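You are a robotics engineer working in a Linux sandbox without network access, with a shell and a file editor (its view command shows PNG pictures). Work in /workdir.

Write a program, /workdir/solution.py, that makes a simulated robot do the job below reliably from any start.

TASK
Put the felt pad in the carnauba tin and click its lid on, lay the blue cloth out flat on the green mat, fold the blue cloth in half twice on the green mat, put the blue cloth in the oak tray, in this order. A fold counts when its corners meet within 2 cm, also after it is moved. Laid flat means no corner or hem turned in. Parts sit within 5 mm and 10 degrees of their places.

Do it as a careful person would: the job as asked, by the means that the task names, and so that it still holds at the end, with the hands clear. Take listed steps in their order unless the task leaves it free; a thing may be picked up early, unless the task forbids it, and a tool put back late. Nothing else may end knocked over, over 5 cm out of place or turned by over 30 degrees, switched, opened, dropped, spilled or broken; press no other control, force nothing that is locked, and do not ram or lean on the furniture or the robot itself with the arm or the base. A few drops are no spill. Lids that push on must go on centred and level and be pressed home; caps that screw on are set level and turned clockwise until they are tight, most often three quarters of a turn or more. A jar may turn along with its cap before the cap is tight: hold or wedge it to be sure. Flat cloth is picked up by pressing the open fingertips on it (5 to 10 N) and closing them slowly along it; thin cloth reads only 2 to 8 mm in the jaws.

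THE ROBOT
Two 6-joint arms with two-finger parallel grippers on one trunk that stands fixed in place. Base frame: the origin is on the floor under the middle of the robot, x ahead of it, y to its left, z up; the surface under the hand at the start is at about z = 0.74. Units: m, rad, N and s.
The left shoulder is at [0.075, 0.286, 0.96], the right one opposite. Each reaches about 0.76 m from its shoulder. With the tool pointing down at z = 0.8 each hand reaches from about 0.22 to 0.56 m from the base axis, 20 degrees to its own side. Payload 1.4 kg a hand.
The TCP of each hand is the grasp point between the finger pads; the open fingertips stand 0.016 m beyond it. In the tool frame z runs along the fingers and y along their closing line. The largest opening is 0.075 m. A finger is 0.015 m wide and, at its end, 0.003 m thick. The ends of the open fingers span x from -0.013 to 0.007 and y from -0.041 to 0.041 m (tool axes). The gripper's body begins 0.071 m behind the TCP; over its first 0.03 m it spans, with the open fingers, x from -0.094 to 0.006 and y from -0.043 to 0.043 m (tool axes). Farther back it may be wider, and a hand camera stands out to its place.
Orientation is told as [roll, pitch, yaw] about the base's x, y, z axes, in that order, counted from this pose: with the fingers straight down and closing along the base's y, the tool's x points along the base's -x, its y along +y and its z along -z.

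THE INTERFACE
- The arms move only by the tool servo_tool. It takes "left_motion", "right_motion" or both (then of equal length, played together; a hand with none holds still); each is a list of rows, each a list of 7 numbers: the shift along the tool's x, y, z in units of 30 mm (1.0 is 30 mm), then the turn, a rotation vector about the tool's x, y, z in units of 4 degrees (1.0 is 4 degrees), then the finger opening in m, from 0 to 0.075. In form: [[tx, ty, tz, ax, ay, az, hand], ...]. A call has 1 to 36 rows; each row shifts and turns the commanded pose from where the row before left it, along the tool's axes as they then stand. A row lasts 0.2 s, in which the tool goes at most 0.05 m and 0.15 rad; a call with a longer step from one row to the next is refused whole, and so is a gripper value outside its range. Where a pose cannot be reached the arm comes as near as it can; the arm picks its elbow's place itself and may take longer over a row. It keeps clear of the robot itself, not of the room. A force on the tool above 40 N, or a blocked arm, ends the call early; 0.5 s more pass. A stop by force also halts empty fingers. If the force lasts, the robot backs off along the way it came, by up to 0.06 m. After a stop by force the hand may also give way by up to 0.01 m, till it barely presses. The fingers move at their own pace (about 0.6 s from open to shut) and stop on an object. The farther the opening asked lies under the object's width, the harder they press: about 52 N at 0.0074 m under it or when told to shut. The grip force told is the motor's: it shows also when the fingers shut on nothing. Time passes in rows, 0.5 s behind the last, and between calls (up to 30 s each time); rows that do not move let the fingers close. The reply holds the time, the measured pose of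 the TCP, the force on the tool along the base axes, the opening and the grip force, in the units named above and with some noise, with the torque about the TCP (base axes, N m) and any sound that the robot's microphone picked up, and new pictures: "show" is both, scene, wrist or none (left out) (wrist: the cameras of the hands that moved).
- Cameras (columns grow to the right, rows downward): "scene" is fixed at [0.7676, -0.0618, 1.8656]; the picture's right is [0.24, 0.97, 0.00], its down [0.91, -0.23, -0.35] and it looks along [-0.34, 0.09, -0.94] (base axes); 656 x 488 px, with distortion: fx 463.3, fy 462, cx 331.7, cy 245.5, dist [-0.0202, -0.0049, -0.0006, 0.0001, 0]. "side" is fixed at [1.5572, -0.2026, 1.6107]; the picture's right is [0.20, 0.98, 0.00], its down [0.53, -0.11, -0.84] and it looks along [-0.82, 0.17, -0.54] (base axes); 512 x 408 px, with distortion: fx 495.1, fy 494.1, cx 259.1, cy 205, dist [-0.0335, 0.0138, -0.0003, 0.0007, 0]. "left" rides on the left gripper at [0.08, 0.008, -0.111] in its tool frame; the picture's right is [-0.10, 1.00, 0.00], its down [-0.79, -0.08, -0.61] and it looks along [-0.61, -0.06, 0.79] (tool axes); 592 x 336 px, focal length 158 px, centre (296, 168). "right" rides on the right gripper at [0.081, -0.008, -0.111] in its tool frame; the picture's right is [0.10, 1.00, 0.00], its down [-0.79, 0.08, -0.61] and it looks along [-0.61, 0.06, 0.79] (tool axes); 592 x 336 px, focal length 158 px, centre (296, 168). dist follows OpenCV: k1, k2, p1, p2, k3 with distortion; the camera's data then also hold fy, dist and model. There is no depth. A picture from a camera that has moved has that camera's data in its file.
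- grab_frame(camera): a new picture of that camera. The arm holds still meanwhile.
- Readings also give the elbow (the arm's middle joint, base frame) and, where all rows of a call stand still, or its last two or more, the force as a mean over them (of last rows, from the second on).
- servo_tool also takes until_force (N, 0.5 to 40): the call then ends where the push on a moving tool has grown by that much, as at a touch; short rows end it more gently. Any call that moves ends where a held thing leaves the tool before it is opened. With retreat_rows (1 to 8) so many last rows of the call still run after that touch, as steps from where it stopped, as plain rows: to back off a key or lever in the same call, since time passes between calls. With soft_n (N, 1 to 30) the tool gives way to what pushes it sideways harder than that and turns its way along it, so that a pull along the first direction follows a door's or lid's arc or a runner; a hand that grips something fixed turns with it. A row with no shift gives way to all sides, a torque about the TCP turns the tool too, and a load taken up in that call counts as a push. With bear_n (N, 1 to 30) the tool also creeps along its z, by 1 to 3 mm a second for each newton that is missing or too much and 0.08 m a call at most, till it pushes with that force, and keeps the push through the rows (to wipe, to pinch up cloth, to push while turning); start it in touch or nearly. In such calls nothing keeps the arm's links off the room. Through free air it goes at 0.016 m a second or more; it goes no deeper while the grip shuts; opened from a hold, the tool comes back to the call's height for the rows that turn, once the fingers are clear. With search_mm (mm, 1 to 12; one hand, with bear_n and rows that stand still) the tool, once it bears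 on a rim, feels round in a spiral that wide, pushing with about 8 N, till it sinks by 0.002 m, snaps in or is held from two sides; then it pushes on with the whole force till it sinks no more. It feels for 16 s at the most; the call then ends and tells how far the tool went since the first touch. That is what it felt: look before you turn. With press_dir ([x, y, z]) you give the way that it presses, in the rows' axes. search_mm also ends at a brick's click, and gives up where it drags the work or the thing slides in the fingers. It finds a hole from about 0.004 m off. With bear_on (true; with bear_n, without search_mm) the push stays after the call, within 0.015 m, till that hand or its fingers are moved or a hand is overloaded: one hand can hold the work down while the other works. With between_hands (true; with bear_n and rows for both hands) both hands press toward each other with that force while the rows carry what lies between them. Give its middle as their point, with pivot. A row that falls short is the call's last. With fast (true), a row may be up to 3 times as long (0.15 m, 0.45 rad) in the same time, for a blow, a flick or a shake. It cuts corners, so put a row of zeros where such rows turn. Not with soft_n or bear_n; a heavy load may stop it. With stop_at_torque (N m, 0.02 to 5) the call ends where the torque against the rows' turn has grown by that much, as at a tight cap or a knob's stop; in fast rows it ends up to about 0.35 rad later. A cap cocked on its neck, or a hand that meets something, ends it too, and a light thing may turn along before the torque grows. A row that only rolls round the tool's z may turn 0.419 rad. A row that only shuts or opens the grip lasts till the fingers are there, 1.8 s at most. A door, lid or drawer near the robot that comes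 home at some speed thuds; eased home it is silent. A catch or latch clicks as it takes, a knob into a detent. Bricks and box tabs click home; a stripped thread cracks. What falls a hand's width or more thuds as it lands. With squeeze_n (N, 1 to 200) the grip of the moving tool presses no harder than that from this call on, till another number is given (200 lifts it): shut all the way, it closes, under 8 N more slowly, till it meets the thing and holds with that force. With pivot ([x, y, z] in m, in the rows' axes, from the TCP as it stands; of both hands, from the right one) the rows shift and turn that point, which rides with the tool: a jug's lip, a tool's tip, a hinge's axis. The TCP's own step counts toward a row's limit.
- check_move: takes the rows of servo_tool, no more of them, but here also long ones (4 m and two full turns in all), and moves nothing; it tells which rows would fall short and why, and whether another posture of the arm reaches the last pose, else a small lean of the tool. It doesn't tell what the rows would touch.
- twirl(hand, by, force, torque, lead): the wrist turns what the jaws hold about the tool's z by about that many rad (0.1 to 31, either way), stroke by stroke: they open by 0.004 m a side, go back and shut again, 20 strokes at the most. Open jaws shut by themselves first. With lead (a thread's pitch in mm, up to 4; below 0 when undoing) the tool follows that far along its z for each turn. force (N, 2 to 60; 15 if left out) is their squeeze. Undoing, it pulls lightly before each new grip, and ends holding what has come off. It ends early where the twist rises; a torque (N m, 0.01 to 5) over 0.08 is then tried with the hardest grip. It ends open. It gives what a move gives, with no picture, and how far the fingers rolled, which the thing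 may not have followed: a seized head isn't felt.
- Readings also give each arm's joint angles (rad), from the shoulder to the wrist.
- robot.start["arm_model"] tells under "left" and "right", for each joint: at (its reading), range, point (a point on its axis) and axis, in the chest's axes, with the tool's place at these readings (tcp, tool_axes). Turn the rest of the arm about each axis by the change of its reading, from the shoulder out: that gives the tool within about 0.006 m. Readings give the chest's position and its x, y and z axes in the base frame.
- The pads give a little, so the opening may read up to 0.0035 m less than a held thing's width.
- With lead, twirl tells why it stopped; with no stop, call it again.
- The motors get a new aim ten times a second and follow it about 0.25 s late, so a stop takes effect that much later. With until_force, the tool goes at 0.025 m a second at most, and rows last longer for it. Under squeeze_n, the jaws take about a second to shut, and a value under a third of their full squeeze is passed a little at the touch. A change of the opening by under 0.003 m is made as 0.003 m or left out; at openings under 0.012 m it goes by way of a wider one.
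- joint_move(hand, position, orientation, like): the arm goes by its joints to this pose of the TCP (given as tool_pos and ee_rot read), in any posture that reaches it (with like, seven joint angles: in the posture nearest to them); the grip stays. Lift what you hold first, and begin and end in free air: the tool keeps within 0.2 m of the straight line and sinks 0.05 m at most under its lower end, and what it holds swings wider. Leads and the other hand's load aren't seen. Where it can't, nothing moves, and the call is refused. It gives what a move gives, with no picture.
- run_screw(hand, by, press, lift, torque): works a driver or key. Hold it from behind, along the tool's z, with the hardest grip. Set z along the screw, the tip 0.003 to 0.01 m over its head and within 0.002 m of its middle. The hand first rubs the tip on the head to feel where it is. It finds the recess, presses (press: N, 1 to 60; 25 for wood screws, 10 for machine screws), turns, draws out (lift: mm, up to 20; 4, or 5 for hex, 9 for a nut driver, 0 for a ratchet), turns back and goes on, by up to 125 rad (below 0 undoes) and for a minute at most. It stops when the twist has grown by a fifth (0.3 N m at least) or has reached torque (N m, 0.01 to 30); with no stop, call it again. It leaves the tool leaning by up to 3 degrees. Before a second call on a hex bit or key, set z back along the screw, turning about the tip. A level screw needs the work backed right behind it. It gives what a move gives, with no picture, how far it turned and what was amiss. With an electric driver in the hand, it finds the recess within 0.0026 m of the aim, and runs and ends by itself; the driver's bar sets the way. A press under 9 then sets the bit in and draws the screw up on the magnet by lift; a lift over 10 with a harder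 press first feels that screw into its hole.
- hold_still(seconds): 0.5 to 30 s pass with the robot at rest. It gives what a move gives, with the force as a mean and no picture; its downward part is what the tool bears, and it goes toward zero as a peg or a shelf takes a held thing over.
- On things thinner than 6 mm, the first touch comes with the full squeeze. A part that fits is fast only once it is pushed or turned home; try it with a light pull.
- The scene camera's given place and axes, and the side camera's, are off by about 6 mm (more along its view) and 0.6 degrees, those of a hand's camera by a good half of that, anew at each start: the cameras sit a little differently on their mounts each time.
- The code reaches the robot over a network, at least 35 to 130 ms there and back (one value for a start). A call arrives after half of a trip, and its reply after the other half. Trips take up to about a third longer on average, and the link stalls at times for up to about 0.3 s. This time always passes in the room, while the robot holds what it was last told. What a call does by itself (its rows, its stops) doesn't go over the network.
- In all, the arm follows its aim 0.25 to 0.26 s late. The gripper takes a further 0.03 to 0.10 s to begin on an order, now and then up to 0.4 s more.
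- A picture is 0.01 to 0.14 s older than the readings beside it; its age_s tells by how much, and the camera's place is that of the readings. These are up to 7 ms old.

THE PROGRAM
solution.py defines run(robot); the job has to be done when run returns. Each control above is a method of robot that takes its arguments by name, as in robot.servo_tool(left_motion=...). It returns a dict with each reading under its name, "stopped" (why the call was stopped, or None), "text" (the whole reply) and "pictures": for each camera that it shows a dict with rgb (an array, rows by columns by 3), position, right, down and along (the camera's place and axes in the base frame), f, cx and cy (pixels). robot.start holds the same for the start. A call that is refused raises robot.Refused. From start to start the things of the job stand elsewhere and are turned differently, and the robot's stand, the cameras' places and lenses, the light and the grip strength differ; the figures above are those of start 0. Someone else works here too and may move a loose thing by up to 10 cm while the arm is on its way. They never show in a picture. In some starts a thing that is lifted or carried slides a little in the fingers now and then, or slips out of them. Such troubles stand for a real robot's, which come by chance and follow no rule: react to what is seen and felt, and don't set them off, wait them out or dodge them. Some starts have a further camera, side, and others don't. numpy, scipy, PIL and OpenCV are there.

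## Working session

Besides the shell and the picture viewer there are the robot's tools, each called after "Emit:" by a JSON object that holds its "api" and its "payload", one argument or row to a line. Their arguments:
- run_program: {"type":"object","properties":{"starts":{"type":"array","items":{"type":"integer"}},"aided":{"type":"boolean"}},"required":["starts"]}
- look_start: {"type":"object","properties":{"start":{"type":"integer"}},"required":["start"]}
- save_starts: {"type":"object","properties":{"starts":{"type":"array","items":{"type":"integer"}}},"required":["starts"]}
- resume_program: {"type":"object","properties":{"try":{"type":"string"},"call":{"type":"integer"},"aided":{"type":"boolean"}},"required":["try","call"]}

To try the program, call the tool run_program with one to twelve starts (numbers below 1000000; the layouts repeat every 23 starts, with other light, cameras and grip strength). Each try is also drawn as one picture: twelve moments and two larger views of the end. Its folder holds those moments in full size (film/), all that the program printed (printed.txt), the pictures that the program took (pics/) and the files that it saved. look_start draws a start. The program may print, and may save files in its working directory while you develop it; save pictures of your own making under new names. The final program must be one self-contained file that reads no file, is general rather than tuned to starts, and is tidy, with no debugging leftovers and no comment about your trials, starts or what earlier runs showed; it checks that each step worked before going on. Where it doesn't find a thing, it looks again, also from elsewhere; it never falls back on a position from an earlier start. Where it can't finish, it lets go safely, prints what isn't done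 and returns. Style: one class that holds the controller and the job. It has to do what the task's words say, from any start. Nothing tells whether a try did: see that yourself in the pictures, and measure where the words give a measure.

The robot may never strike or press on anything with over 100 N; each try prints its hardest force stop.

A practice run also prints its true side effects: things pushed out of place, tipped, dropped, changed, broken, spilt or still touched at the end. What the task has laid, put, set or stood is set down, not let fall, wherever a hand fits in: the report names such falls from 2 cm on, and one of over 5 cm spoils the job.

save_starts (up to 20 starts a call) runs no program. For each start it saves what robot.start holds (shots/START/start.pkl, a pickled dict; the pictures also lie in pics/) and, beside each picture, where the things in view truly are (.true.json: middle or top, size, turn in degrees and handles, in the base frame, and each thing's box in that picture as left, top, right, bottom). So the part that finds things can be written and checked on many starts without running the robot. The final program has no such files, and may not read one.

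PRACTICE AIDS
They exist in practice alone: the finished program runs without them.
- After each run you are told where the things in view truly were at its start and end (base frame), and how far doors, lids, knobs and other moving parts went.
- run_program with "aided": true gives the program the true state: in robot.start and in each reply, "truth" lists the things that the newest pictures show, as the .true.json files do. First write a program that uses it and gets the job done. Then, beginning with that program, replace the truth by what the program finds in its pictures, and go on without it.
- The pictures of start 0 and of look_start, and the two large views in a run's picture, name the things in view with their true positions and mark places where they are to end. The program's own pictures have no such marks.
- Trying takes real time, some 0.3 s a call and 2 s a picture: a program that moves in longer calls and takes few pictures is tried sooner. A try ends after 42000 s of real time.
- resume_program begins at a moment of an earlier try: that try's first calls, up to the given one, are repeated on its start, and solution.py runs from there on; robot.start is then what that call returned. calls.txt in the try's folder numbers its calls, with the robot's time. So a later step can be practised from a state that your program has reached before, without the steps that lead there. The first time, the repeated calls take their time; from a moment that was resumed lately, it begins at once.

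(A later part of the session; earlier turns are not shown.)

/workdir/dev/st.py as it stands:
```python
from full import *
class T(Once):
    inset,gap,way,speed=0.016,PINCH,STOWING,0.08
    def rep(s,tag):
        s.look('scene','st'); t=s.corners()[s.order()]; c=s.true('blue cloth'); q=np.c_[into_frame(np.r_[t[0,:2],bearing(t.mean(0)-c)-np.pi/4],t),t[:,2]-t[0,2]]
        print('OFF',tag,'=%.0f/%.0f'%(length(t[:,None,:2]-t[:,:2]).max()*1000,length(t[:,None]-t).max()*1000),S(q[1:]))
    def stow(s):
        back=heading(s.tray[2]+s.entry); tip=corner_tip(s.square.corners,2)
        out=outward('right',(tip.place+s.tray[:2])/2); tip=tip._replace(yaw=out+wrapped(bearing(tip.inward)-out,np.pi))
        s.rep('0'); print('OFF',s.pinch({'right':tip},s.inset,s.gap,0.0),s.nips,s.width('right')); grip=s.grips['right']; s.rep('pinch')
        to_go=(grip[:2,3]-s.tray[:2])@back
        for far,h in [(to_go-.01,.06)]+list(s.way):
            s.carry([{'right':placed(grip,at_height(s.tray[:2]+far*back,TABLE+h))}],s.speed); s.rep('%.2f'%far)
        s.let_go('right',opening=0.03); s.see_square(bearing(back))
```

```bash
cd /workdir && ls && wc -l src/*.py && cat build.sh && cat solution.py
```

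```text
__pycache__
build.sh
dev
job.py
pics
runs
shots
solution.py
src
src_old_064
src_old_067
src_old_068
src_old_093
src_old_101
src_old_147
src_old_157
src_old_167
src_old_174
src_old_182
src_old_185
start0
view
   70 src/10_head.py
  228 src/20_geom.py
  152 src/30_vision.py
  101 src/40_tray_vision.py
  143 src/42_cloth_vision.py
  246 src/50_ctrl.py
  246 src/60_tray.py
  535 src/70_cloth.py
    3 src/90_tail.py
 1724 total
#!/bin/bash
cd /workdir; cat src/*.py > job.py; python3 -c "import job"
import sys; sys.path.insert(0,'/workdir/dev')
from st import *
class X(T): way=(0.13,0.045),(0.04,0.04),(-0.04,0.035),(-0.1,0.022)
def run(robot): drive(robot,lambda j:j.stow(),resume=('185_start0',295),cls=X)
```

```bash
cd /workdir && cat src/70_cloth.py | head -520
```

```text
    # ------------------------------------------------------------ handling cloth

    def see_cloth(self):
        for _ in range(3):
            self.park()
            self.scene = self.look("scene")
            outline = cloth_outline(self.scene, self.mat)
            if outline is not None:
                return outline
        raise RuntimeError("the blue cloth was not found")

    def sweep(self, *stations, **options):
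        """Takes hands through stations, each of which gives every hand's pose."""
        return self.move({hand: [station[hand] for station in stations] for hand in stations[0]}, **options)

    def grip_at(self, hand, tip, inset=INSET, lean=0.1):
        """The pose on the bench that closes as nearly across a tip of the cloth as the arm allows, or None."""
        point = tip.place + inset * tip.inward
        if by_wall(self.tray, point):
            return None
        point = at_height(point, level_at(self.tray, point))
        out = outward(hand, point)
        twist = wrapped(bearing(tip.inward) - out, np.pi) if tip.yaw is None else wrapped(tip.yaw - out)
        for share in np.linspace(1, 0, 21):
            pose = self.reaching(hand, point, lean, out + share * twist)
            if pose is not None:
                return pose
        return None

    def arms_clear(self, *stations):
        """Whether the arms keep clear of each other in these stations, with a finger's width to spare."""
        motions = {}
        with suppress(RuntimeError, self.robot.Refused):
            for hand, side in SIDE.items():
                poses = [self.as_read(hand, self.nearest_to(hand, shifted(each[hand], [0, -0.01 * side, 0])))
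                         for each in stations]
                motions[hand + "_motion"] = [row_between(*step, OPEN) for step in zip([self.aim[hand]] + poses, poses)]
            return "other arm" not in self.robot.check_move(**motions)["text"]
        return False

    def hover(self, grips, opening):
        """Brings the hands, from outside, to just above their grips; tells whether they got there."""
        middle = np.mean([pose[:3, 3] for pose in grips.values()], axis=0)
        apart = {hand: shifted(pose, 0.05 * UP + (0.12 - min(length(pose[:3, 3] - middle), 0.12))
                               * unit(pose[:3, 3] - middle)) for hand, pose in grips.items()}
        there = all(length(self.tip(hand) - pose[:3, 3]) < 0.04 for hand, pose in grips.items())
        if not (there or self.travel(apart, opening=opening, height=TABLE + 0.08)):
            return False
        self.sweep(raised(grips, 0.019), opening=opening)
        self.settle(raised(grips, 0.016), within=0.002, tries=2)
        self.grips.update(grips)
        return True

    def rake(self, grips, force, opening, drift=(0, 0)):
        """Presses the open fingers on the cloth and closes them slowly along it; gives where the hands end.

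        They move on with the drift (a unit vector) so that the leading finger stays in its place.
        """
        closing = self.opening[next(iter(grips))] - opening
        ends = {hand: shifted(pose, at_height(drift, 0) * closing / 2) for hand, pose in grips.items()}
        self.sweep(grips, pressed(grips, force), rows=2)
        self.sweep(pressed(ends, force), opening=opening, rows=int(closing / 0.0059), squeeze_n=200)
        return ends

    def tighten(self, hands, force):
        """Shuts the fingers step by step, only until they hold so hard: a crushed tuck does not fall open again."""
        for opening in (0.008, 0.0048, 0.0016):
            loose = [hand for hand in hands if self.squeeze(hand) < force and self.opening[hand] > opening + 0.003]
            if loose:
                self.sweep(dict.fromkeys(loose), opening=opening)

    def nip(self, grips, force, drift):
        """Rakes up a tuck of cloth and lifts it."""
        grips = self.rake(grips, force, 0.008, drift)
        self.tighten(grips, 7)
        self.sweep(raised(grips, 0.002))
        self.tighten(grips, 3)
        self.sweep(raised(grips, 0.02), rows=2)

    def pinch(self, tips, inset=INSET, opening=PINCH, lean=0.1, drift=(0, 0)):
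        """Pinches the cloth up at each hand's tip, deeper and wider where that fails; tells whether all hold."""
        for more in (0.0, 0.005, 0.012):
            grips = {hand: self.grip_at(hand, tip, inset + more, lean) for hand, tip in tips.items()
                     if not (more and self.holding(hand))}
            if not grips or any(pose is None for pose in grips.values()):
                break
            if not self.hover(grips, min(opening + 2 * more, WIDE_PINCH)):
                break
            self.nip(grips, max(6.5, 140 * opening) + 200 * more, drift)
        return self.holding(*tips)

    def holding(self, *hands):
        return all(0.0008 < self.width(hand) < 0.025 and self.squeeze(hand) > 0.6 for hand in hands)

    def let_go(self, *hands, opening=PINCH):
        self.sweep(dict.fromkeys(hands), opening=opening)
        self.withdraw(*hands)

    def set_down(self, *hands, opening=PINCH):
        """Lets go of the cloth; where a carry ended early, only after lowering it onto the bench."""
        for hand in hands:
            x, y, height = self.tip(hand) - TABLE * UP
            if height > 0.03 and self.holding(hand):
                place = [np.clip(x, self.mat[0] - 0.05, 0.58), max(y, self.mat[1] - 0.05)]
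                self.carry([{hand: placed(self.pose(hand), at_height(place, TABLE + up))} for up in (height, 0.015)])
        self.let_go(*hands, opening=opening)

    def withdraw(self, *hands):
        self.sweep({hand: shifted(self.aimed(hand), 0.02 * UP - 0.03 * self.aimed(hand)[:3, 2]) for hand in hands},
                   speed=0.12)

    def carry(self, stations, speed=0.2):
        """Takes hands smoothly through stations, as nearly as they reach; tells whether all still hold."""
        steps = []
        for first, second in zip([{hand: self.aimed(hand) for hand in stations[0]}] + stations, stations):
            count = max(rows_between(first[hand], second[hand], 0.95 * speed) for hand in first)
            steps += [{hand: self.nearest_to(hand, blend(first[hand], second[hand], (row + 1) / count))
                       for hand in first} for row in range(count)]
        return self.sweep(*steps, speed=speed, calm=True) and self.holding(*stations[0])

    def lined_up(self, middle, angle, gap, height, tilt=0.0):
        """A station for both hands on such a line, set against it as at the pinch, then tilted about it."""
        station, change = {}, angle - line_between(self.grips)[1]
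        for hand, side in SIDE.items():
            yaw = yaw_of(self.grips[hand])
            pose = tilted(turned(self.grips[hand], np.clip(yaw + change, -2.2, 2.2) - yaw), angle - np.pi / 2, tilt)
            station[hand] = placed(pose, at_height(middle + side * gap / 2 * heading(angle), TABLE + height))
        return station

    def hoisting(self, middle, gap, height):
        """Stations that lift what both hands hold until it hangs, and bring them abreast."""
        first_middle, first_angle, _ = line_between(self.grips)
        return [self.lined_up(first_middle + moved * (middle - first_middle),
                              first_angle + swung * wrapped(np.pi / 2 - first_angle), gap, height)
                for moved, swung in ((0.4, 0.3), (0.7, 0.7), (1.0, 1.0))]

    def stretch(self):
        """Draws the hands apart until the cloth between them is taut; tells how far apart that is."""
        for _ in range(10):
            self.sweep({hand: shifted(self.aimed(hand), [0, 0.015 * side, 0]) for hand, side in SIDE.items()}, rows=2)
            gap = self.tip("left")[1] - self.tip("right")[1]
            if self.aimed("left")[1, 3] - self.aimed("right")[1, 3] - gap > 0.014 or not self.holding(*SIDE):
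                break
        return gap

    def hang_out(self, outline, spent):
        """Lifts the cloth by its outermost tip in reach and draws it out, so that its farthest corner trails."""
        x, y, middle = self.spot[0] - 0.02, max(self.mat[1] - 0.09, -0.15), outline.mean(axis=0)
        tips = sorted(tips_of(outline), key=lambda tip: 0.1 * near_any(tip, spent) - length(tip.place - middle))
        anywhere = [Tip(place + part * (middle - place), np.pi, unit(middle - place))
                    for part in (0, 0.4, 0.8) for place in outline[::20]]
        for hand, tip in [*product(SIDE, tips), *product(SIDE, anywhere)]:
            if self.grip_at(hand, tip) is not None:
                if self.pinch({hand: tip}):
                    way = [(np.clip(y, tip.place[1] - 0.2, tip.place[1] + 0.1), 0.47), (y, 0.47), (y + 0.08, 0.4),
                           (y + 0.4, 0.06), (y + 0.48, 0.01)]
                    self.carry([{hand: leaning([x, across, TABLE + height], -0.6 * SIDE[hand], 0.1)}
                                for across, height in way])
                return self.set_down(hand)
        raise RuntimeError("the cloth lies out of reach")

    def laying(self, way, start, end):
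        """Places and heights through which to lay hanging cloth down this way, along x from start to end."""
        span = np.clip(start, max(0.26, self.mat[0] - MAT / 2 - 0.02), 0.73) - end[0]
        return [(end + [np.clip(span, -to_go, to_go), 0], height) for to_go, height in way]

    def lay_out(self, tips, way):
        """Lifts the cloth by two tips, stretches it and lays it down along the way, clear of the tray."""
        if self.pinch(tips):
            gap = max(line_between(self.grips)[2] - 0.035, 0.16)
            if self.carry(self.hoisting(way[0][0], gap, way[0][1] + 0.015)):
                gap = self.stretch() - 0.008
            spare = [0, max(0, gap - 0.3) / 2]
            self.carry([self.lined_up(place + spare, np.pi / 2, gap, height) for place, height in way], 0.16)
        self.set_down(*SIDE)

    def lay_way(self, tips, inward):
        """The way to lay the cloth by these tips, toward the robot or away from it; None if the arms cannot."""
        self.grips = {hand: self.grip_at(hand, tip) for hand, tip in tips.items()}
        if any(pose is None for pose in self.grips.values()):
            return None
        end = self.spot[0] - 0.155 if inward else max(0.66, self.spot[0] + 0.147)
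        way = self.laying(LAYING, 1.0 * inward, np.array([end, self.spot[1]]))
        gap = max(line_between(self.grips)[2] - 0.035, 0.16)
        stations = [raised(self.grips, 0.08), self.grips, *self.hoisting(way[0][0], gap, way[0][1])]
        return way if self.arms_clear(*stations, self.lined_up(way[-1][0], np.pi / 2, gap, 0.02)) else None

    def plan_lay(self, outline, spent, turn_over):
        """The best tips that both hands can lay the cloth out by and the way to lay it, or None."""
        for tips, beyond in pairs_of(outline, spent):
            abreast = bearing(tips["left"].place - tips["right"].place) - np.pi / 2
            for tips in tips, {hand: tip._replace(yaw=abreast) for hand, tip in tips.items()}:
                way = self.lay_way(tips, beyond != turn_over)
                if way is not None:
                    return tips, way
        return None

    def stroke(self, hand, start, end, force, pin):
        """Slides one slanting finger over the cloth like a shovel, which opens a curled hem; the other hand pins it."""
        way, out, other = bearing(end - start), outward(hand, start), OTHER[hand]
        slant = tilted(leaning(start, out + wrapped(way + np.pi / 2 - out, np.pi), 0.1), way, 0.7)
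        poses = []
        for point in np.linspace(start, end, 8):
            pose = self.nearest_to(hand, placed(slant, point + at_height(0.017 * heading(way), 0.014)))
            poses.append(placed(pose, at_height(pose[:3, 3], point[2] + (PINCH / 2 + 0.003) * abs(pose[2, 1]))))
        back = self.aimed(hand), self.aimed(other)
        self.go(other, shifted(pin, 0.04 * UP), opening=WIDE_PINCH, rows=2)
        self.go(other, pin, pushing(other, pin, -10 * UP), speed=0.1, rows=2)
        self.go(hand, shifted(poses[0], 0.04 * UP), shifted(poses[0], 0.012 * UP), opening=PINCH)
        self.go(hand, *(pushing(hand, pose, -force * UP) for pose in poses), speed=0.06)
        self.go(hand, shifted(poses[-1], 0.04 * UP), back[0])
        self.go(other, pin, shifted(pin, 0.04 * UP), back[1])

    def open_corner(self, outline, index):
        """Strokes a blunt corner outward, with the opposite corner pinned."""
        corners, short = four_corners(outline)[0], shortfalls(outline)
        hand = "right" if index < 2 else "left"
        tip, opposite = corner_tip(corners, index), corner_tip(corners, index - 2)
        grips = {hand: self.grip_at(hand, tip),
                 OTHER[hand]: self.grip_at(OTHER[hand], opposite, 2 * short[index - 2] + 0.08)}
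        if all(pose is not None for pose in grips.values()) and self.travel(raised(grips, 0.04)):
            ends = tip.place + np.outer([2 * short[index] + 0.025, -0.012], tip.inward)
            self.stroke(hand, *at_height(ends, TABLE + 0.003), 1.5, grips[OTHER[hand]])

    def pull_hem(self, corners, hem, shifts):
        """Presses on both ends of a hem, draws them apart and slides them on by the shifts."""
        ends = [tip.place + 0.036 * tip.inward for tip in (corner_tip(corners, index) for index in hem)]
        apart = at_height(unit(ends[0] - ends[1]), 0)
        stations = [{hand: self.nearest_to(hand, leaning(at_height(place, TABLE + 0.001), outward(hand, place), 0.2))
                     for hand, place in zip(SIDE, ends + part * shifts)} for part in np.linspace(0, 1, 6)]
        above = raised(stations[0], 0.025)
        if self.arms_clear(raised(above, 0.08), stations[0], stations[-1]) and self.travel(above, opening=0.0):
            self.settle(above, within=0.004, tries=1)
            self.sweep(stations[0], pressed(stations[0], 5), rows=2)
            self.sweep(*({hand: pushing(hand, shifted(pose, 0.01 * SIDE[hand] * apart), 4 * SIDE[hand] * apart - 5 * UP)
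                          for hand, pose in station.items()} for station in stations), speed=0.08)
            self.sweep(raised({hand: self.pose(hand) for hand in SIDE}, 0.04))

    def dress(self, outline):
        """Opens the spread cloth's blunt corners, then draws its hems straight and to their places; gives its outline."""
        stroked, pulled = np.ones(4), np.zeros(2)
        while is_open(outline):
            corners, short = four_corners(outline)[0], shortfalls(outline)
            if short.max() > 0.01:
                index = short.argmax()
                if short[index] > stroked[index] - 0.004:
                    break
                stroked[index] = short[index]
                self.open_corner(outline, index)
            else:
                misses = (rectangle(np.r_[self.spot, 0], CLOTH) - corners)[HEMS]
                shifts = np.clip(misses, [[[0, -0.04]], [[-0.1, -0.04]]], [[[0.1, 0.04]], [[0, 0.04]]])
                needs = CLOTH - side_lengths(corners)[1::2] + 0.25 * length(shifts).max(axis=1) - 0.008 * pulled ** 2
< truncated lines 254-266 >
...  """
        spent, tries = [], 0
        for attempt in range(40):
            outline = self.dress(self.see_cloth())
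            corners = four_corners(outline)[0]
            if misshape(outline, (CLOTH, CLOTH)) <= 0.0075 and abs(into_frame(self.mat, corners)).max() < MAT / 2:
                return corners
            turn_over = is_open(outline) and shortfalls(outline).max() > 0.012
            if is_open(outline):
                spent = [corners[shortfalls(outline).argmax()]]
            worth_laying = tries < 12 if spread_of(outline) > 0.6 else attempt and tries < 4
            plan = self.plan_lay(outline, spent, turn_over) if worth_laying else None
            if plan is None:
                self.hang_out(outline, spent)
                spent, tries = [self.tip("left")[:2]], 0
            else:
                self.lay_out(*plan)
                spent, tries = [self.tip(hand)[:2] for hand in SIDE], tries + 1
        raise RuntimeError("the cloth would not lie flat")

    def pinch_middles(self, corners):
        """Pinches up the middles of the left and right hems; tells whether the fingers drew both halves in alike."""
        grips = {hand: self.grip_at(hand, tip, 0.018) for hand, tip in halving_line(self.scene, corners).items()}
        if any(pose is None for pose in grips.values()) or not self.hover(grips, MIDDLE_PINCH):
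            return False
        tips = {hand: halving_line(self.look(hand), corners)[hand] for hand in SIDE}
        if not self.pinch(tips, 0.018, MIDDLE_PINCH):
            return False
        misses = [(between_corners(self.look(hand), corners, hand) - self.tip(hand)[:2]) @ heading(tip.yaw + np.pi / 2)
                  for hand, tip in tips.items()]
        return np.abs(misses).max() < 0.0065

    def halve(self, corners):
        """Lifts the cloth by its middle line, so that the halves hang together, and lays them down."""
        if self.pinch_middles(corners):
            middle, _, gap = line_between(self.grips)
            way = self.laying(HALVING, 1.0, np.array([max(0.37, self.mat[0] - 0.17), middle[1]]))
            if self.carry(self.hoisting(way[0][0], gap + 0.004, way[0][1] + 0.025)):
                self.carry([self.lined_up(place, np.pi / 2, gap + 0.004, height, 0.7) for place, height in way], 0.12)
        self.set_down(*SIDE, opening=0.024)

    def swivel(self, corners, goal):
        """Presses on two opposite corners of the halved cloth and turns it till its fold is on the right."""
        middle = corners.mean(axis=0)
        angle = np.pi / 2 - bearing(corners[1:3].mean(axis=0) - middle)
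        tips = {"left": corner_tip(corners, 2), "right": corner_tip(corners, 0)}
        stations, bearing_down = [], []
        for part in np.linspace(0, 1, 21):
            frame = np.r_[middle + part * (goal - middle), part * angle]
            points = {hand: from_frame(frame, tip.place + 0.045 * tip.inward - middle) for hand, tip in tips.items()}
            stations.append({hand: self.nearest_to(hand, leaning(at_height(point, TABLE + 0.003),
                                                                 frame[2] - 0.8 - 0.5 * SIDE[hand], 0.0))
                             for hand, point in points.items()})
            bearing_down.append({hand: pushing(hand, pose, at_height(unit(points[hand] - frame[:2]), -6))
                                 for hand, pose in stations[-1].items()})
        self.travel(raised(stations[0], 0.025), opening=0.0)
        self.sweep(stations[0], bearing_down[0], rows=2)
        self.sweep(*bearing_down, speed=0.1)
        self.sweep(stations[-1], raised(stations[-1], 0.04))
        self.park("left")

    def astride(self, hand, corner, ahead, inset, height, tilt=0.0, lean=0.45):
        """A pose that faces the other hand, so far ahead and inward from a corner (a frame) of the cloth."""
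        return self.nearest_to(hand, facing(hand, corner, [ahead, inset, height], lean, tilt))

    def see_corner(self, hand, tip, yaw):
        return np.r_[outer_corners(self.look(hand), tip, TABLE + 0.004, 0.15).mean(axis=0), yaw]

    def scoop(self, hand, tip, yaw):
        """Slips one finger under the hem that the other hand holds up, slides it to the corner and shuts the fingers.

        Unlike a pinch this leaves no crease. Gives how far ahead and inward of the corner the fingertips hold.
        """
        def shovel(ahead, inset, height=0.009, opening=OPEN):
            pose = facing(hand, corner, [ahead, inset, height], 0.3, 0.72)
            return shifted(pose, opening / 2 * SIDE[hand] * pose[:3, 1])

        corner, other = np.r_[tip.place, yaw], OTHER[hand]
        for more in (0.0, 0.006, 0.012):
            self.go(hand, self.astride(hand, corner, 0.01, 0.0, 0.04), opening=OPEN)
            corner = self.see_corner(hand, tip, yaw)
            entry = min(0.06, abs(into_frame(corner, self.tip(other))[1]) / 2) + more
            aloof, before, under = shovel(-0.012, -0.01, 0.025), shovel(-0.01, entry), shovel(0.028 + more, entry)
            clear = self.arms_clear(*({hand: pose, other: self.aimed(other)} for pose in (aloof, before, under)))
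            if not clear or length(corner[:2] - tip.place) > 0.045:
                break
            self.go(hand, aloof, shifted(before, 0.003 * UP))
            self.settle({hand: before}, within=0.002, tries=2)
            self.go(hand, under, shovel(0.02, 0.018), speed=0.06)
            self.go(hand, shovel(0.02, 0.018, opening=0.008), opening=0.008, rows=8, squeeze_n=200)
            self.tighten([hand], 40)
            if self.holding(hand):
                return into_frame(corner, self.tip(hand)) * [1, -SIDE[hand]]
            self.go(hand, shovel(0.015, 0.018), shovel(-0.02, 0.018, 0.015), opening=OPEN, rows=4)
            self.go(other, shifted(self.aimed(other), 0.008 * UP))
        raise RuntimeError("the finger would not go under the hem")

    def take_end(self, corners, yaw):
        """Gets both near corners of the cloth by their faces, each hand lifting the hem for the other.

        The grippers' bodies overlap while one tilts behind the other: they lean apart before they swing past.
        """
        tips = {"left": corner_tip(corners, 3), "right": corner_tip(corners, 0)}
        left, right = (partial(self.astride, hand, np.r_[tip.place, yaw]) for hand, tip in tips.items())
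        if not self.hover({"left": left(0.01, 0.0, 0.025), "right": right(0.01, 0.015, 0.025)}, OPEN):
            raise RuntimeError("the end of the cloth is out of reach")
        place = from_frame(self.see_corner("right", tips["right"], yaw), [END_PINCH / 2 - 0.005, 0])
        if not self.pinch({"right": Tip(place, np.pi, heading(yaw + np.pi / 2), yaw + np.pi / 2)},
                          0.018, END_PINCH, APART, heading(yaw)):
            raise RuntimeError("the end of the cloth would not stay in the fingers")
        self.go("right", right(END_PINCH, 0.034, 0.052, -0.4), speed=0.1)
        holds = [self.scoop("left", tips["left"], yaw)]
        self.sweep(*({"left": left(0.025, 0.016, 0.024, tilt, APART), "right": right(*place, APART)}
                     for tilt, *place in ((0.72, 0.04, 0.014, 0.022, -0.4), (0.3, 0.035, 0.016, 0.012, 0))), speed=0.1)
        self.go("right", right(0.01, 0.016, 0.015, 0, APART), opening=OPEN, rows=3)
        self.sweep({"left": left(0.04, 0.035, 0.045, -0.35), "right": right(0.01, -0.01, 0.04)}, speed=0.12)
        holds.append(self.scoop("right", tips["right"], yaw))
        self.sweep({"left": left(0.045, 0.016, 0.04, -0.35, APART), "right": right(0.04, 0.016, 0.04, 0.72, APART)},
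                   speed=0.1)
        return holds

    def fold_over(self, corners):
        """Lays the near end of the cloth on the far end."""
        def station(back, height, lean=0.45):
            return {hand: self.astride(hand, end, -back - ahead, inset - 0.002, height, lean=lean)
                    for hand, end, (ahead, inset) in zip(SIDE, ends, holds)}

        yaw = bearing(corners[1] + corners[2] - corners[0] - corners[3])
        tips, holds = (corner_tip(corners, 2), corner_tip(corners, 1)), self.take_end(corners, yaw)
        ends = [np.r_[tip.place, yaw] for tip in tips]
        if not self.carry([station(0.24, 0.06, APART), station(0.18, 0.075, APART), station(0.12, 0.07)], 0.1):
            raise RuntimeError("the end of the cloth would not stay in the fingers")
        ends = [self.see_corner(hand, tip, yaw) for hand, tip in zip(SIDE, tips)]
        self.carry([station(0.018, 0.037), station(0.005, 0.02)], 0.1)
        self.settle(station(0.005, 0.02), within=0.002, tries=2)
        self.sweep(station(-0.012, 0.022), opening=0.04, rows=3)
        self.sweep(station(-0.036, 0.014), station(-0.04, 0.06), speed=0.08)

    def steer(self, places, angle):
        """Presses the open fingers on the folded cloth and slides it through places.

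        Turns it on the first leg, by as much of the angle as the arm allows, and tells by how much.
        """
        places = np.concatenate([np.linspace(first, second, 16) for first, second in zip(places, places[1:])])
        for angle, twist in product((angle, angle / 2, 0), (0, -0.3, 0.3, -0.6, 0.6)):
            yaw = (outward("right", places[0]) + outward("right", places[-1]) - angle) / 2 + twist
            poses = [self.reaching("right", at_height(place, TABLE + 0.006), yaw=yaw + angle * min(step / 15, 1))
                     for step, place in enumerate(places)]
            if all(pose is not None for pose in poses):
                break
        else:
            raise RuntimeError("the folded cloth lies out of reach")
        if self.travel({"right": shifted(poses[0], 0.03 * UP)}, opening=OPEN):
            self.go("right", poses[0], pushing("right", poses[0], -6 * UP), rows=2)
            self.go("right", *(pushing("right", pose, -6 * UP) for pose in poses), speed=0.1, rest=1)
            self.go("right", shifted(self.pose("right"), 0.04 * UP))
        return angle

    def see_square(self, opening):
        """Finds the folded cloth, whose open corner lies at about this bearing from its middle."""
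        outline = self.see_cloth()
        if misshape(outline, (CLOTH / 2, CLOTH / 2)) > 0.03:
            raise RuntimeError("the cloth is not folded square")
        corners = four_corners(outline)[0]
        corners = np.roll(corners, -np.argmax(corners @ heading(opening)), axis=0)
        level = level_at(self.tray, corners.mean(axis=0))
        ends = outer_corners(self.scene, corner_tip(corners, 0), level + 0.004)
        tip = Tip(ends.mean(axis=0), np.pi / 2, unit(corners[2] - ends.mean(axis=0)))
        neat, top = top_corner(self.scene, corners, level + 0.008)
        self.square = Square(corners, tip, max(length(ends[0] - ends[1]), *length(ends - top)), neat)

    def check_square(self):
        oversize = side_lengths(self.square.corners)[[3, 0]].max() - CLOTH / 2
        if self.square.apart > 0.02 or self.square.neat < 0.7 or oversize > 0.013:
            raise RuntimeError("the corners of the cloth do not meet")

    def line_up(self):
        """Slides and turns the folded cloth, a little at a time, until it points at the tray's corner."""
        way = self.tray[2] + self.entry
        start = self.tray[:2] + RUN_UP * heading(way)
        for _ in range(5):
            middle, opening = self.square.corners.mean(axis=0), bearing(-self.square.tip.inward)
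            angle = wrapped(way - bearing(corner_tip(self.square.corners, 2).inward))
            if abs(angle) < 0.12 and length(middle - start) < 0.024:
                break
            goal = start if abs(angle) < 1.15 else (middle + start) / 2
            angle = self.steer([middle, [goal[0], max(middle[1], goal[1])], goal], np.clip(angle, -1.15, 1.15))
            self.see_square(opening + 0.6 * angle)

    # ------------------------------------------------------------ the job

    def fold_twice(self, corners):
        self.halve(corners)
        outline = self.see_cloth()
        if misshape(outline, (CLOTH / 2, CLOTH)) > 0.013:
            raise RuntimeError("the first fold is crooked")
        self.swivel(four_corners(outline)[0], [self.spot[0], np.clip(0, self.mat[1] - 0.1, self.mat[1] + 0.1)])
        outline = self.see_cloth()
        if misshape(outline, (CLOTH, CLOTH / 2)) > 0.013:
            raise RuntimeError("the halved cloth would not turn")
        self.fold_over(four_corners(outline)[0])
        self.see_square(np.pi / 4)
        self.check_square()

    def stow_cloth(self):
        """Draws the folded cloth by its closed corner over a corner of the tray and down into the well."""
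        self.see_tray(self.tray[:2])
        back = heading(self.tray[2] + self.entry)
        for _ in range(3):
            if beyond_tray(self.tray, self.square.corners).min() > 0:
                self.line_up()
            tip = corner_tip(self.square.corners, 2)
            out = outward("right", (tip.place + self.tray[:2]) / 2)
            tip = tip._replace(yaw=out + wrapped(bearing(tip.inward) - out, np.pi))
            if not self.pinch({"right": tip}, 0.016, PINCH, 0.0):
                raise RuntimeError("the corner of the folded cloth could not be taken")
            grip = self.grips["right"]
            to_go = (grip[:2, 3] - self.tray[:2]) @ back
            way = [(to_go - 0.015, 0.05)] + [step for step in STOWING if step[0] < to_go]
            self.carry([{"right": placed(grip, at_height(self.tray[:2] + far * back, TABLE + height))}
                        for far, height in way], 0.08)
            self.let_go("right", opening=0.03)
            self.see_square(bearing(back))
            if abs(into_frame(self.tray, self.square.corners)).max() < TRAY_OUTER:
                return self.check_square()
        raise RuntimeError("the cloth would not go into the tray")

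    def put_cloth_away(self):
        """Lays the cloth flat, folds it and stows it, from the beginning again where a step goes wrong."""
        self.see_tray(self.tray[:2])
        self.slide_tray(self.plan_bench())
        for rounds_left in range(11, -1, -1):
            try:
                self.fold_twice(self.flatten())
                return self.stow_cloth()
            except (RuntimeError, self.robot.Refused):
                if not rounds_left:
                    raise
                self.free_hands()

    def free_hands(self):
        held = [hand for hand in SIDE if self.squeeze(hand) > 1.5]
        if held and self.mat is not None:
            self.set_down(*held, opening=OPEN)

    def survey(self):
        self.calibrate()
        self.spot = np.clip([0.44, 0], self.mat[:2] - 0.035, self.mat[:2] + 0.03)
        self.see_tray(self.mat[:2] - [0, 0.33])
        self.home = self.tray

    def tidy_up(self):
        """Lets go of what is still held, slides the tray back to where it stood and takes the hands away."""
        self.free_hands()
        if self.home is not None:
```

```bash
cd /workdir && sed -n 250,270p src/70_cloth.py; sed -n 515,540p src/70_cloth.py; cat src/10_head.py src/90_tail.py
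```

```text
            else:
                misses = (rectangle(np.r_[self.spot, 0], CLOTH) - corners)[HEMS]
                shifts = np.clip(misses, [[[0, -0.04]], [[-0.1, -0.04]]], [[[0.1, 0.04]], [[0, 0.04]]])
                needs = CLOTH - side_lengths(corners)[1::2] + 0.25 * length(shifts).max(axis=1) - 0.008 * pulled ** 2
                index = needs.argmax()
                if needs[index] < 0.008:
                    break
                pulled[index] += 1
                self.pull_hem(corners, HEMS[index], shifts[index])
            outline = self.see_cloth()
        return outline

    def flatten(self):
        """Lays the cloth out again and again, by the best corners that show, until it lies flat on the mat.

        A corner that stroking does not open is turned under: then the next lay turns the cloth over.
        """
        spent, tries = [], 0
        for attempt in range(40):
            outline = self.dress(self.see_cloth())
            corners = four_corners(outline)[0]
        self.home = self.tray

    def tidy_up(self):
        """Lets go of what is still held, slides the tray back to where it stood and takes the hands away."""
        self.free_hands()
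        if self.home is not None:
            self.see_tray(self.tray[:2])
            self.slide_tray(self.home)
        self.park()

    def run(self):
        steps = [(self.survey, "finding the things"), (self.put_pad_in_tin, "pad into the tin"),
                 (self.put_lid_on, "lid on the tin"), (self.put_cloth_away, "cloth flat, folded twice and in the tray")]
        for todo in (steps, [(self.tidy_up, "tray back in its place, hands clear")]):
            try:
                while todo:
                    todo[0][0]()
                    todo.pop(0)
            except (RuntimeError, self.robot.Refused) as trouble:
                print(f"Stopped: {trouble}. Not done: {'; '.join(name for _, name in todo)}.")

"""Packs a waxing kit away: pad into the tin, lid on, cloth laid flat, folded twice, into the tray.

The mat's edges tie the scene camera and both arms into one frame, in which all places are told.
A pose is a 4 x 4 matrix with the tool's axes and the point between the fingertips.
"""
import re
from collections import namedtuple
from contextlib import suppress
from functools import partial
from itertools import permutations, product

import cv2
import numpy as np
from scipy import ndimage
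from scipy.interpolate import interp1d
from scipy.optimize import least_squares
from scipy.spatial.transform import Rotation

# The things of the job (m).
TABLE = 0.74
MAT = 0.44
CLOTH = 0.325
TRAY_FLOOR, LEDGE_TOP, TRAY_TOP = TABLE + 0.008, TABLE + 0.018, TABLE + 0.032
TRAY_INNER, TRAY_WALL, TRAY_OUTER, TRAY_LEDGE = 0.104, 0.109, 0.114, 0.198  # from the middle of its well
RUN_UP = 0.31  # from the folded cloth to the middle of the well
Round = namedtuple("Round", "name radius height look bite squeeze", defaults=[None, None])
PAD = Round("felt pad", 0.0195, 0.019, "felt", bite=0.0065, squeeze=15)
TIN = Round("tin", 0.025, 0.032, "wax")  # as it stands out of the ledge
LID = Round("lid", 0.028, 0.013, "metal", bite=0.009, squeeze=200)
RIM = LEDGE_TOP + TIN.height
WAX = LEDGE_TOP + 0.0095  # what the pad lies on in the tin
SEAT = LEDGE_TOP + 0.023  # the lower edge of the lid on the tin
WOOD, BLUE = -0.25, 0.28  # against the mat, wood is less blue than the first, the cloth more than the second

# The robot.
SIDE = {"left": 1, "right": -1}
OTHER = {"left": "right", "right": "left"}
OPEN, WIDE_PINCH, MIDDLE_PINCH, END_PINCH, PINCH = 0.075, 0.072, 0.061, 0.05, 0.038
APART = 0.62  # the lean at which two hands that face each other keep their bodies clear
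INSET = 0.02  # from a corner of the cloth to the pinch
FEELING = np.array([[0, 0], [-2, 2], [-2, -2], [3, 0], [0, 4], [0, -4]]) / 1000  # steps aside where a part jams
# Ways of laying hanging cloth down (distance still to go, height): shallow while its hem lands.
LAYING = (0.45, 0.32), (0.3, 0.268), (0.195, 0.19), (0.065, 0.045), (0.0, 0.007)
HALVING = (0.26, 0.152), (0.125, 0.103), (0.042, 0.04), (0.0, 0.012)
STOWING = (0.13, 0.047), (0.04, 0.041), (-0.04, 0.035), (-0.097, 0.021)  # from the middle of the well, height
HEMS = np.array([[2, 1], [3, 0]])  # the corners for the left and the right hand at the far and at the near hem
ROW_TIME, ROW_SHIFT, ROW_TURN, MOST_ROWS = 0.2, 0.03, np.radians(4), 36
UPPER_ARM, FOREARM, WRIST, ELBOW_SET = 0.264, 0.2522, 0.074, 0.2405
TIP_BEYOND_TCP = 0.016
TIP_FROM_WRIST = np.array([0.0441, 0.0, 0.1664 + TIP_BEYOND_TCP])
HAND_CAMERA = np.array([0.081, 0.0, -0.128])
OPEN_TIPS = np.array([[0.0058, -0.0395, 0.0], [0.0058, 0.0395, 0.0]])  # as the hand's camera sees them
JOINTS_LOW = np.array([-1.4, -1.2, 0.75, -1.45, 0.2, -1.95])
JOINTS_HIGH = np.array([1.4, 1.9, 2.9, 1.47, 2.95, 1.95])
JOINTS_SPARE = np.array([0.1, 0.1, 0.15, 0.06, 0.1, 0.1])
JOINT_STIFFNESS = np.array([80.0, 80.0, 80.0, 10.0, 10.0, 10.0])  # N m / rad
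TILTS = sorted(0.04 * np.arange(-16, 43), key=abs)
FINGERS_DOWN = np.diag([-1.0, 1.0, -1.0])
UP = np.array([0.0, 0.0, 1.0])

# How an arm differs from its readings: joint offsets (6), sag (4), shift and turn of its
# mount (6), shift and turn of its camera (6). What is usual, and the spread about that.
USUAL_ERRORS = np.r_[0, 0.004, 0.009, 0, 0, 0, 0.001, 0, 0.0073, 0.002, 0, 0, 0, 0, -0.018, 0, np.zeros(6)]
ERROR_SPREAD = np.r_[0.006, 0.008, 0.008, 0.06, 0.02, 0.04, 0.0003, 0.0005, 0.001, 0.0015,
                     0.025, 0.02, 0.005, 0.003, 0.004, 0.01, 0.0025, 0.0025, 0.004, 0.006, 0.006, 0.006]

Square = namedtuple("Square", "corners tip apart neat")  # folded cloth, open corner, spread there, evenness of its top
Tip = namedtuple("Tip", "place angle inward yaw", defaults=[None])  # yaw: of the hand, if it matters



def run(robot):
    Job(robot).run()
```

```bash
cd /workdir && cat dev/full.py; cat dev/harness.py; cat dev/of.py
```

```text
from harness import *
def run_no(): return int(os.path.basename(os.getcwd())[:3])
def S(x): return str((np.asarray(x)*1000).round().astype(int).tolist()).replace(' ','')
def inside(*names): return next((f.name for f in traceback.extract_stack() if f.name in names),None)
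def faults(v):
    t=v['truth']['blue cloth']
    if t.get('lies_open',0)<.7: return '%d%%'%(100*t.get('lies_open',0))
    o=cloth_outline(v,v['mat']); c,_=four_corners(o); T=to_world(v['mat'],v['truth'],t['own_corners']); s=''
    for i in (0,3,1,2):
        k=length(T[:,:2]-c[i]).argmin(); d=length(T[k,:2]-c[i])*1000
        s+=('.' if d<16 else '%d%s'%(d,'u' if T[k,2]<TABLE+.0016 else 'o'))+('/' if i==3 else '')
    return ('%d(%s)'%(1000*misshape(o,(CLOTH,CLOTH)),s)).replace('(../..)','')
class TimeUp(BaseException): pass
class Lab(Dev):
    cap=1e9
    def see_cloth(s):
        o=super().see_cloth(); s.before=s.corners(); did=s.__dict__.pop('did',None)
        if did in('f1','sw'): s.half(did,o)
        elif did: s.views[-1]['tag']=did; print('OFF',s.__dict__.pop('who','')+did+faults({**s.views[-1],**s.scene}))
        if s.robot.t>s.cap and inside('flatten'): raise Exception('cap')
        return o
    def plan_lay(s,o,sp,turn):
        p=super().plan_lay(o,sp,turn); s.did='U' if turn else 'a'; return p
    def hang_out(s,*a): s.did='H'; super().hang_out(*a)
    def open_corner(s,*a): s.did='S'; super().open_corner(*a)
    def pull_hem(s,c,h,*a):
        s.did='P'; n=s.robot.n; super().pull_hem(c,h,*a); s.who='FN'[h[0]-2]+'!'*(s.robot.n<n+3)
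    def halve(s,*a): super().halve(*a); s.did='f1'
    def pinch(s,tips,*a):
        T=s.before[:,:2]; s.nips=0; r=super().pinch(tips,*a)
        s.who=''.join((lambda d:str(d.argmin()) if d.min()<.038 else '~' if d.min()<.07 else 'x')(length(T-s.grips[h][:2,3])) for h in tips if s.grips.get(h) is not None)+'+'*(s.nips-1)+'!'*(not r)
        if inside('halve') and tips:
            t=s.corners(); t=t[np.argsort(-t[:,1])]; print('OFF mid',*[h[0]+S((t[2*i:2*i+2,:2].mean(0)-s.tip(h)[:2])@heading(line_between(s.grips)[1]-np.pi/2)) for i,h in enumerate(SIDE) if h in tips])
        return r
    def nip(s,*a): s.nips+=1; super().nip(*a)
    def set_down(s,*h,**k):
        if inside('flatten') and not s.holding(*h): s.who=s.__dict__.get('who','')+'?'
        super().set_down(*h,**k)
    def swivel(s,*a): s.did='sw'; super().swivel(*a)
    def order(s): a=s.half0; o=np.lexsort((a[:,2],a[:,0]>a[:,0].mean())); return o[[2,3,1,0]]
    open_side='left'
    def fold_over(s,*a,**k):
        s.half0=s.before; t=s.half0[s.order()]; s.one=length(a[0][0]-a[0][3])>.24
        if not s.one: print('OFF s',S(t[[1,2]]-t[[0,3]]))
        super().fold_over(*a,**k)
        if s.one: s.did='f1'
    def tighten(s,hands,f):
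        super().tighten(hands,f)
        if inside('scoop'):
            h=hands[0]; s.look(h,'ar'); s.views[-1]['label']='shut'; print('OFF',h[0]+'%.0f'%(s.squeeze(h)),*[S((c-s.tip(h))@s.pose(h)[:3,[2,0]]*[-1,1]) for c in s.corners()[s.order()] if length(c-s.tip(h))<.075])
    def settle(s,g,*a,**k):
        super().settle(g,*a,**k); who=traceback.extract_stack()[-2].name
        if who=='fold_over':
            for h in SIDE: s.look(h,'ar'); s.views[-1]['label']='lay'
            t=s.corners()[s.order()]; print('OFF e',S([e[:2]-t[length(t[:2,:2]-e[:2]).argmin(),:2] for e in s.seen[-2:][:1+s.one]]),'t%.1f'%np.arctan2(s.pose('left')[0,2],-s.pose('left')[2,2]))
        if who=='scoop': s.look(next(iter(g)),'ar'); s.views[-1]['label']='gap'
    def see_corner(s,*a): r=super().see_corner(*a); s.seen=s.__dict__.get('seen',[])[-1:]+[r]; return r
    def half(s,tag,o):
        s.views[-1]['tag']=tag; t=s.corners(); D=length(t[:,None]-t)
        pr=sorted([(a,b) if t[a,2]>t[b,2] else (b,a) for a in range(4) for b in range(a) if D[a,b]<.12],key=lambda p:-t[p[0],1])
        print('OFF',tag,'#%d'%s.robot.n,S([t[a]-t[b] for a,b in pr]) if tag=='f1' else '','m'+S(min(misshape(o,(CLOTH/2,CLOTH)),misshape(o,(CLOTH,CLOTH/2)))))
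    def see_square(s,a):
        try: super().see_square(a)
        finally: s.views[-1]['tag']='f2'
        _,tip,d,neat=s.square; t=s.corners()[s.order()]; q=np.c_[into_frame(np.r_[t[0,:2],bearing(-tip.inward)-np.pi/4],t)[:,::SIDE[s.open_side]],t[:,2]-t[0,2]]
        if inside('line_up'): return print('OFF li',S(length(t[:,None,:2]-t[:,:2]).max()))
        print('OFF #%d'%s.robot.n,'saw',S(d),'n%.0f'%(100*neat),'s'+S(side_lengths(s.square.corners)[[3,0]]-CLOTH/2),'=%.0f/%.0f'%(length(t[:,None,:2]-t[:,:2]).max()*1000,length(t[:,None]-t).max()*1000),S(q[1:]))
    def put_lid_on(s):
        super().put_lid_on(); print('OFF t%d'%s.robot.t,S(s.true('carnauba tin lid')-s.true('carnauba wax tin')))
    def fold_twice(s,c):
        print('OFF NL #%d t%d'%(s.robot.n,s.robot.t),'z'+S(s.corners()[:,2]-TABLE),s.robot.truth['blue cloth']['lies_open'])
        try: return super().fold_twice(c)
        except RuntimeError as e: print('OFF',e); raise
    def stow_cloth(s):
        print('OFF STOW')
        try: super().stow_cloth(); print('OFF DONE t%d'%s.robot.t)
        except RuntimeError as e: print('OFF',e); raise
class Once(Lab):
    def check_square(s): pass
    def put_cloth_away(s): s.slide_tray(s.plan_bench()); s.fold_twice(s.flatten()); s.stow_cloth()
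class Cloth(Once):
    def put_pad_in_tin(s): pass
    def put_lid_on(s): pass
    def tidy_up(s): pass
import sys, os, time, pickle, copy, traceback, shutil, re
sys.path[:0]=['/workdir','/workdir/dev']
import job
from job import *
np.set_printoptions(precision=3,suppress=True,linewidth=220)
Square.__new__.__defaults__=(None,)
class Spy:
    def __init__(s,robot): s.r=robot; s.start=robot.start; s.Refused=robot.Refused; s.n=0; s.truth={}; s.take(robot.start); s.job=None; s.states={}; s.t=robot.start.get('time_s',0)
    def take(s,r):
        for t in r.get('truth') or []: s.truth[t['name']+(' floor' if t['name']=='oak tray' and 'top' in t else '')]=t
    def __getattr__(s,name):
        def f(**kw):
            if s.job: s.states[s.n]={k:(v if k=='gripper' else copy.deepcopy(v)) for k,v in s.job.__dict__.items() if k not in('robot','views','scene')}
            t=time.time(); r=getattr(s.r,name)(**kw); s.n+=1; s.take(r)
            if name in('servo_tool','joint_move'):
                j=s.job; j.note(r); who=[f.name for f in traceback.extract_stack()[:-1] if f.name not in('play','move','go','travel')][-1]
                extra=[l for l in r['text'].split('\n') if 'reach' in l or not re.match(r'(left|right)[_ ]|time_s|chest|stopped in',l)]
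                print(f"#{s.n} t{r['time_s']:.0f}+{r['time_s']-s.t:.1f} {who}",*[f"{h[0]}{j.tip(h)} F{np.round(r[h+'_wrist_force']).astype(int)} w{r[h+'_gripper_width']*1000:.1f} g{r[h+'_grasp_force']:.0f}" for h in SIDE if h+'_motion' in kw or kw.get('hand')==h],(r['stopped'] or '')[:175],*extra)
                s.t=r['time_s']
            return r
        return f
class Dev(Job):
    def __init__(s,robot,state=None):
        spy=Spy(robot); s.views=[]
        if state is None: super().__init__(spy)
        else: s.__dict__.update(state); s.robot=spy
        spy.job=s
    def look(s,camera,tag=None):
        v=super().look(camera); tag=tag or traceback.extract_stack()[-2].name
        name=f'v/{s.robot.n:03d}_{camera}_{tag}.png'; os.makedirs('v',exist_ok=True); cv2.imwrite(name,v['rgb'][:,:,::-1].astype(np.uint8))
        s.views.append(dict({k:x for k,x in v.items() if k not in('rgb','grey','colour','blue')},name=name,n=s.robot.n,camera=camera,tag=tag,tint=s.tint[camera],truth=copy.deepcopy(s.robot.truth),mat=s.mat,tray=s.tray,hands={h:s.pose(h) for h in SIDE},widths={h:s.width(h) for h in SIDE}))
        return v
    def snap(s,tag,*cams):
        for c in cams:
            try: s.look(c,tag)
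            except s.robot.Refused: pass
        if 'blue cloth' in s.robot.truth: print('   ',tag,s.corners().round(3).tolist(),s.robot.truth['blue cloth'].get('lies_open'),s.robot.truth['blue cloth']['top_z'])
    def w(s,p): return to_world(s.mat,s.robot.truth,p)
    def corners(s): return s.w(s.robot.truth['blue cloth']['own_corners'])
    def true(s,name): return s.w(s.robot.truth[name]['centre'])
    def fit_arm(s,hand,views):
        t=time.process_time(); r=super().fit_arm(hand,views); print('fit',hand,'px',r,'cpu %.1f'%(time.process_time()-t),((s.errors[hand]-USUAL_ERRORS)/ERROR_SPREAD).round(1)); return r
def to_world(mat,truth,p):
    p=np.array(p,float); m=truth['green mat']['top']; p[...,:2]=from_frame(mat,p[...,:2]-m[:2]); return p
def start_no(): return int(re.search(r'start(\d+)',os.getcwd()).group(1))
def drive(robot,fn,resume=None,cls=Dev):
    out=sys.stdout; sys.stdout=open('log.txt','w',buffering=1); shutil.copy('/workdir/job.py','job_used.py'); t=time.time()
    j=cls(robot,state_at(*resume) if resume else None); msg=None
    if resume: j.robot.n=resume[1]
    try: msg=fn(j)
    except Exception as e: traceback.print_exc(file=sys.stdout); msg='EXC '+repr(e)
    finally:
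        j.robot.states[j.robot.n]={k:v for k,v in j.__dict__.items() if k not in('robot','views','scene')}
        pickle.dump(j.views,open('views.pkl','wb')); pickle.dump(j.robot.states,open('states.pkl','wb')); print('RESULT',msg); sys.stdout=out
    print(msg or '','real %.0f cpu %.0f'%(time.time()-t,time.process_time()))
def views(run,pick=lambda v:True):
    for v in pickle.load(open(f'/workdir/runs/{run}/views.pkl','rb')):
        if not pick(v): continue
        v['rgb']=cv2.imread(f'/workdir/runs/{run}/'+v['name'])[:,:,::-1].astype(np.float32); v['grey']=v['rgb'].mean(2)
        v['colour']=chroma(v['rgb'])-(v['tint'] if v['tint'] is not None else (-.15,-.22)); v['blue']=v['colour'][...,1]-v['colour'][...,0]
        yield v
def top(v,middle,reach,step=0.001,z=TABLE):
    return np.nan_to_num(sample(v['rgb'],project(v,at_height(grid(middle,reach,step),z))))[:,:,::-1].astype(np.uint8).copy()
def offline(run,n):
    j=Job.__new__(Job); j.__dict__.update(state_at(run,n)); return j
def state_at(run,n):
    S=pickle.load(open(f'/workdir/runs/{run}/states.pkl','rb')); return dict(dict(grips={}),**S[n])|dict(aim=S[n-1]['aim'],opening=S[n-1]['opening'])
import sys,glob,os
for a in sys.argv[1:]:
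  for p in sorted(glob.glob(f'/workdir/runs/{a}' if '_' in a else f'/workdir/runs/{a}_*'),key=lambda p:int(p.split('start')[1])):
    r=os.path.basename(p); print(r[:3]+'/'+r.split('start')[1],' | '.join(l[4:].strip() for l in open(p+'/log.txt') if l.startswith(('OFF','RESULT EXC','Stopped'))).replace('| NL','\n   '))
```

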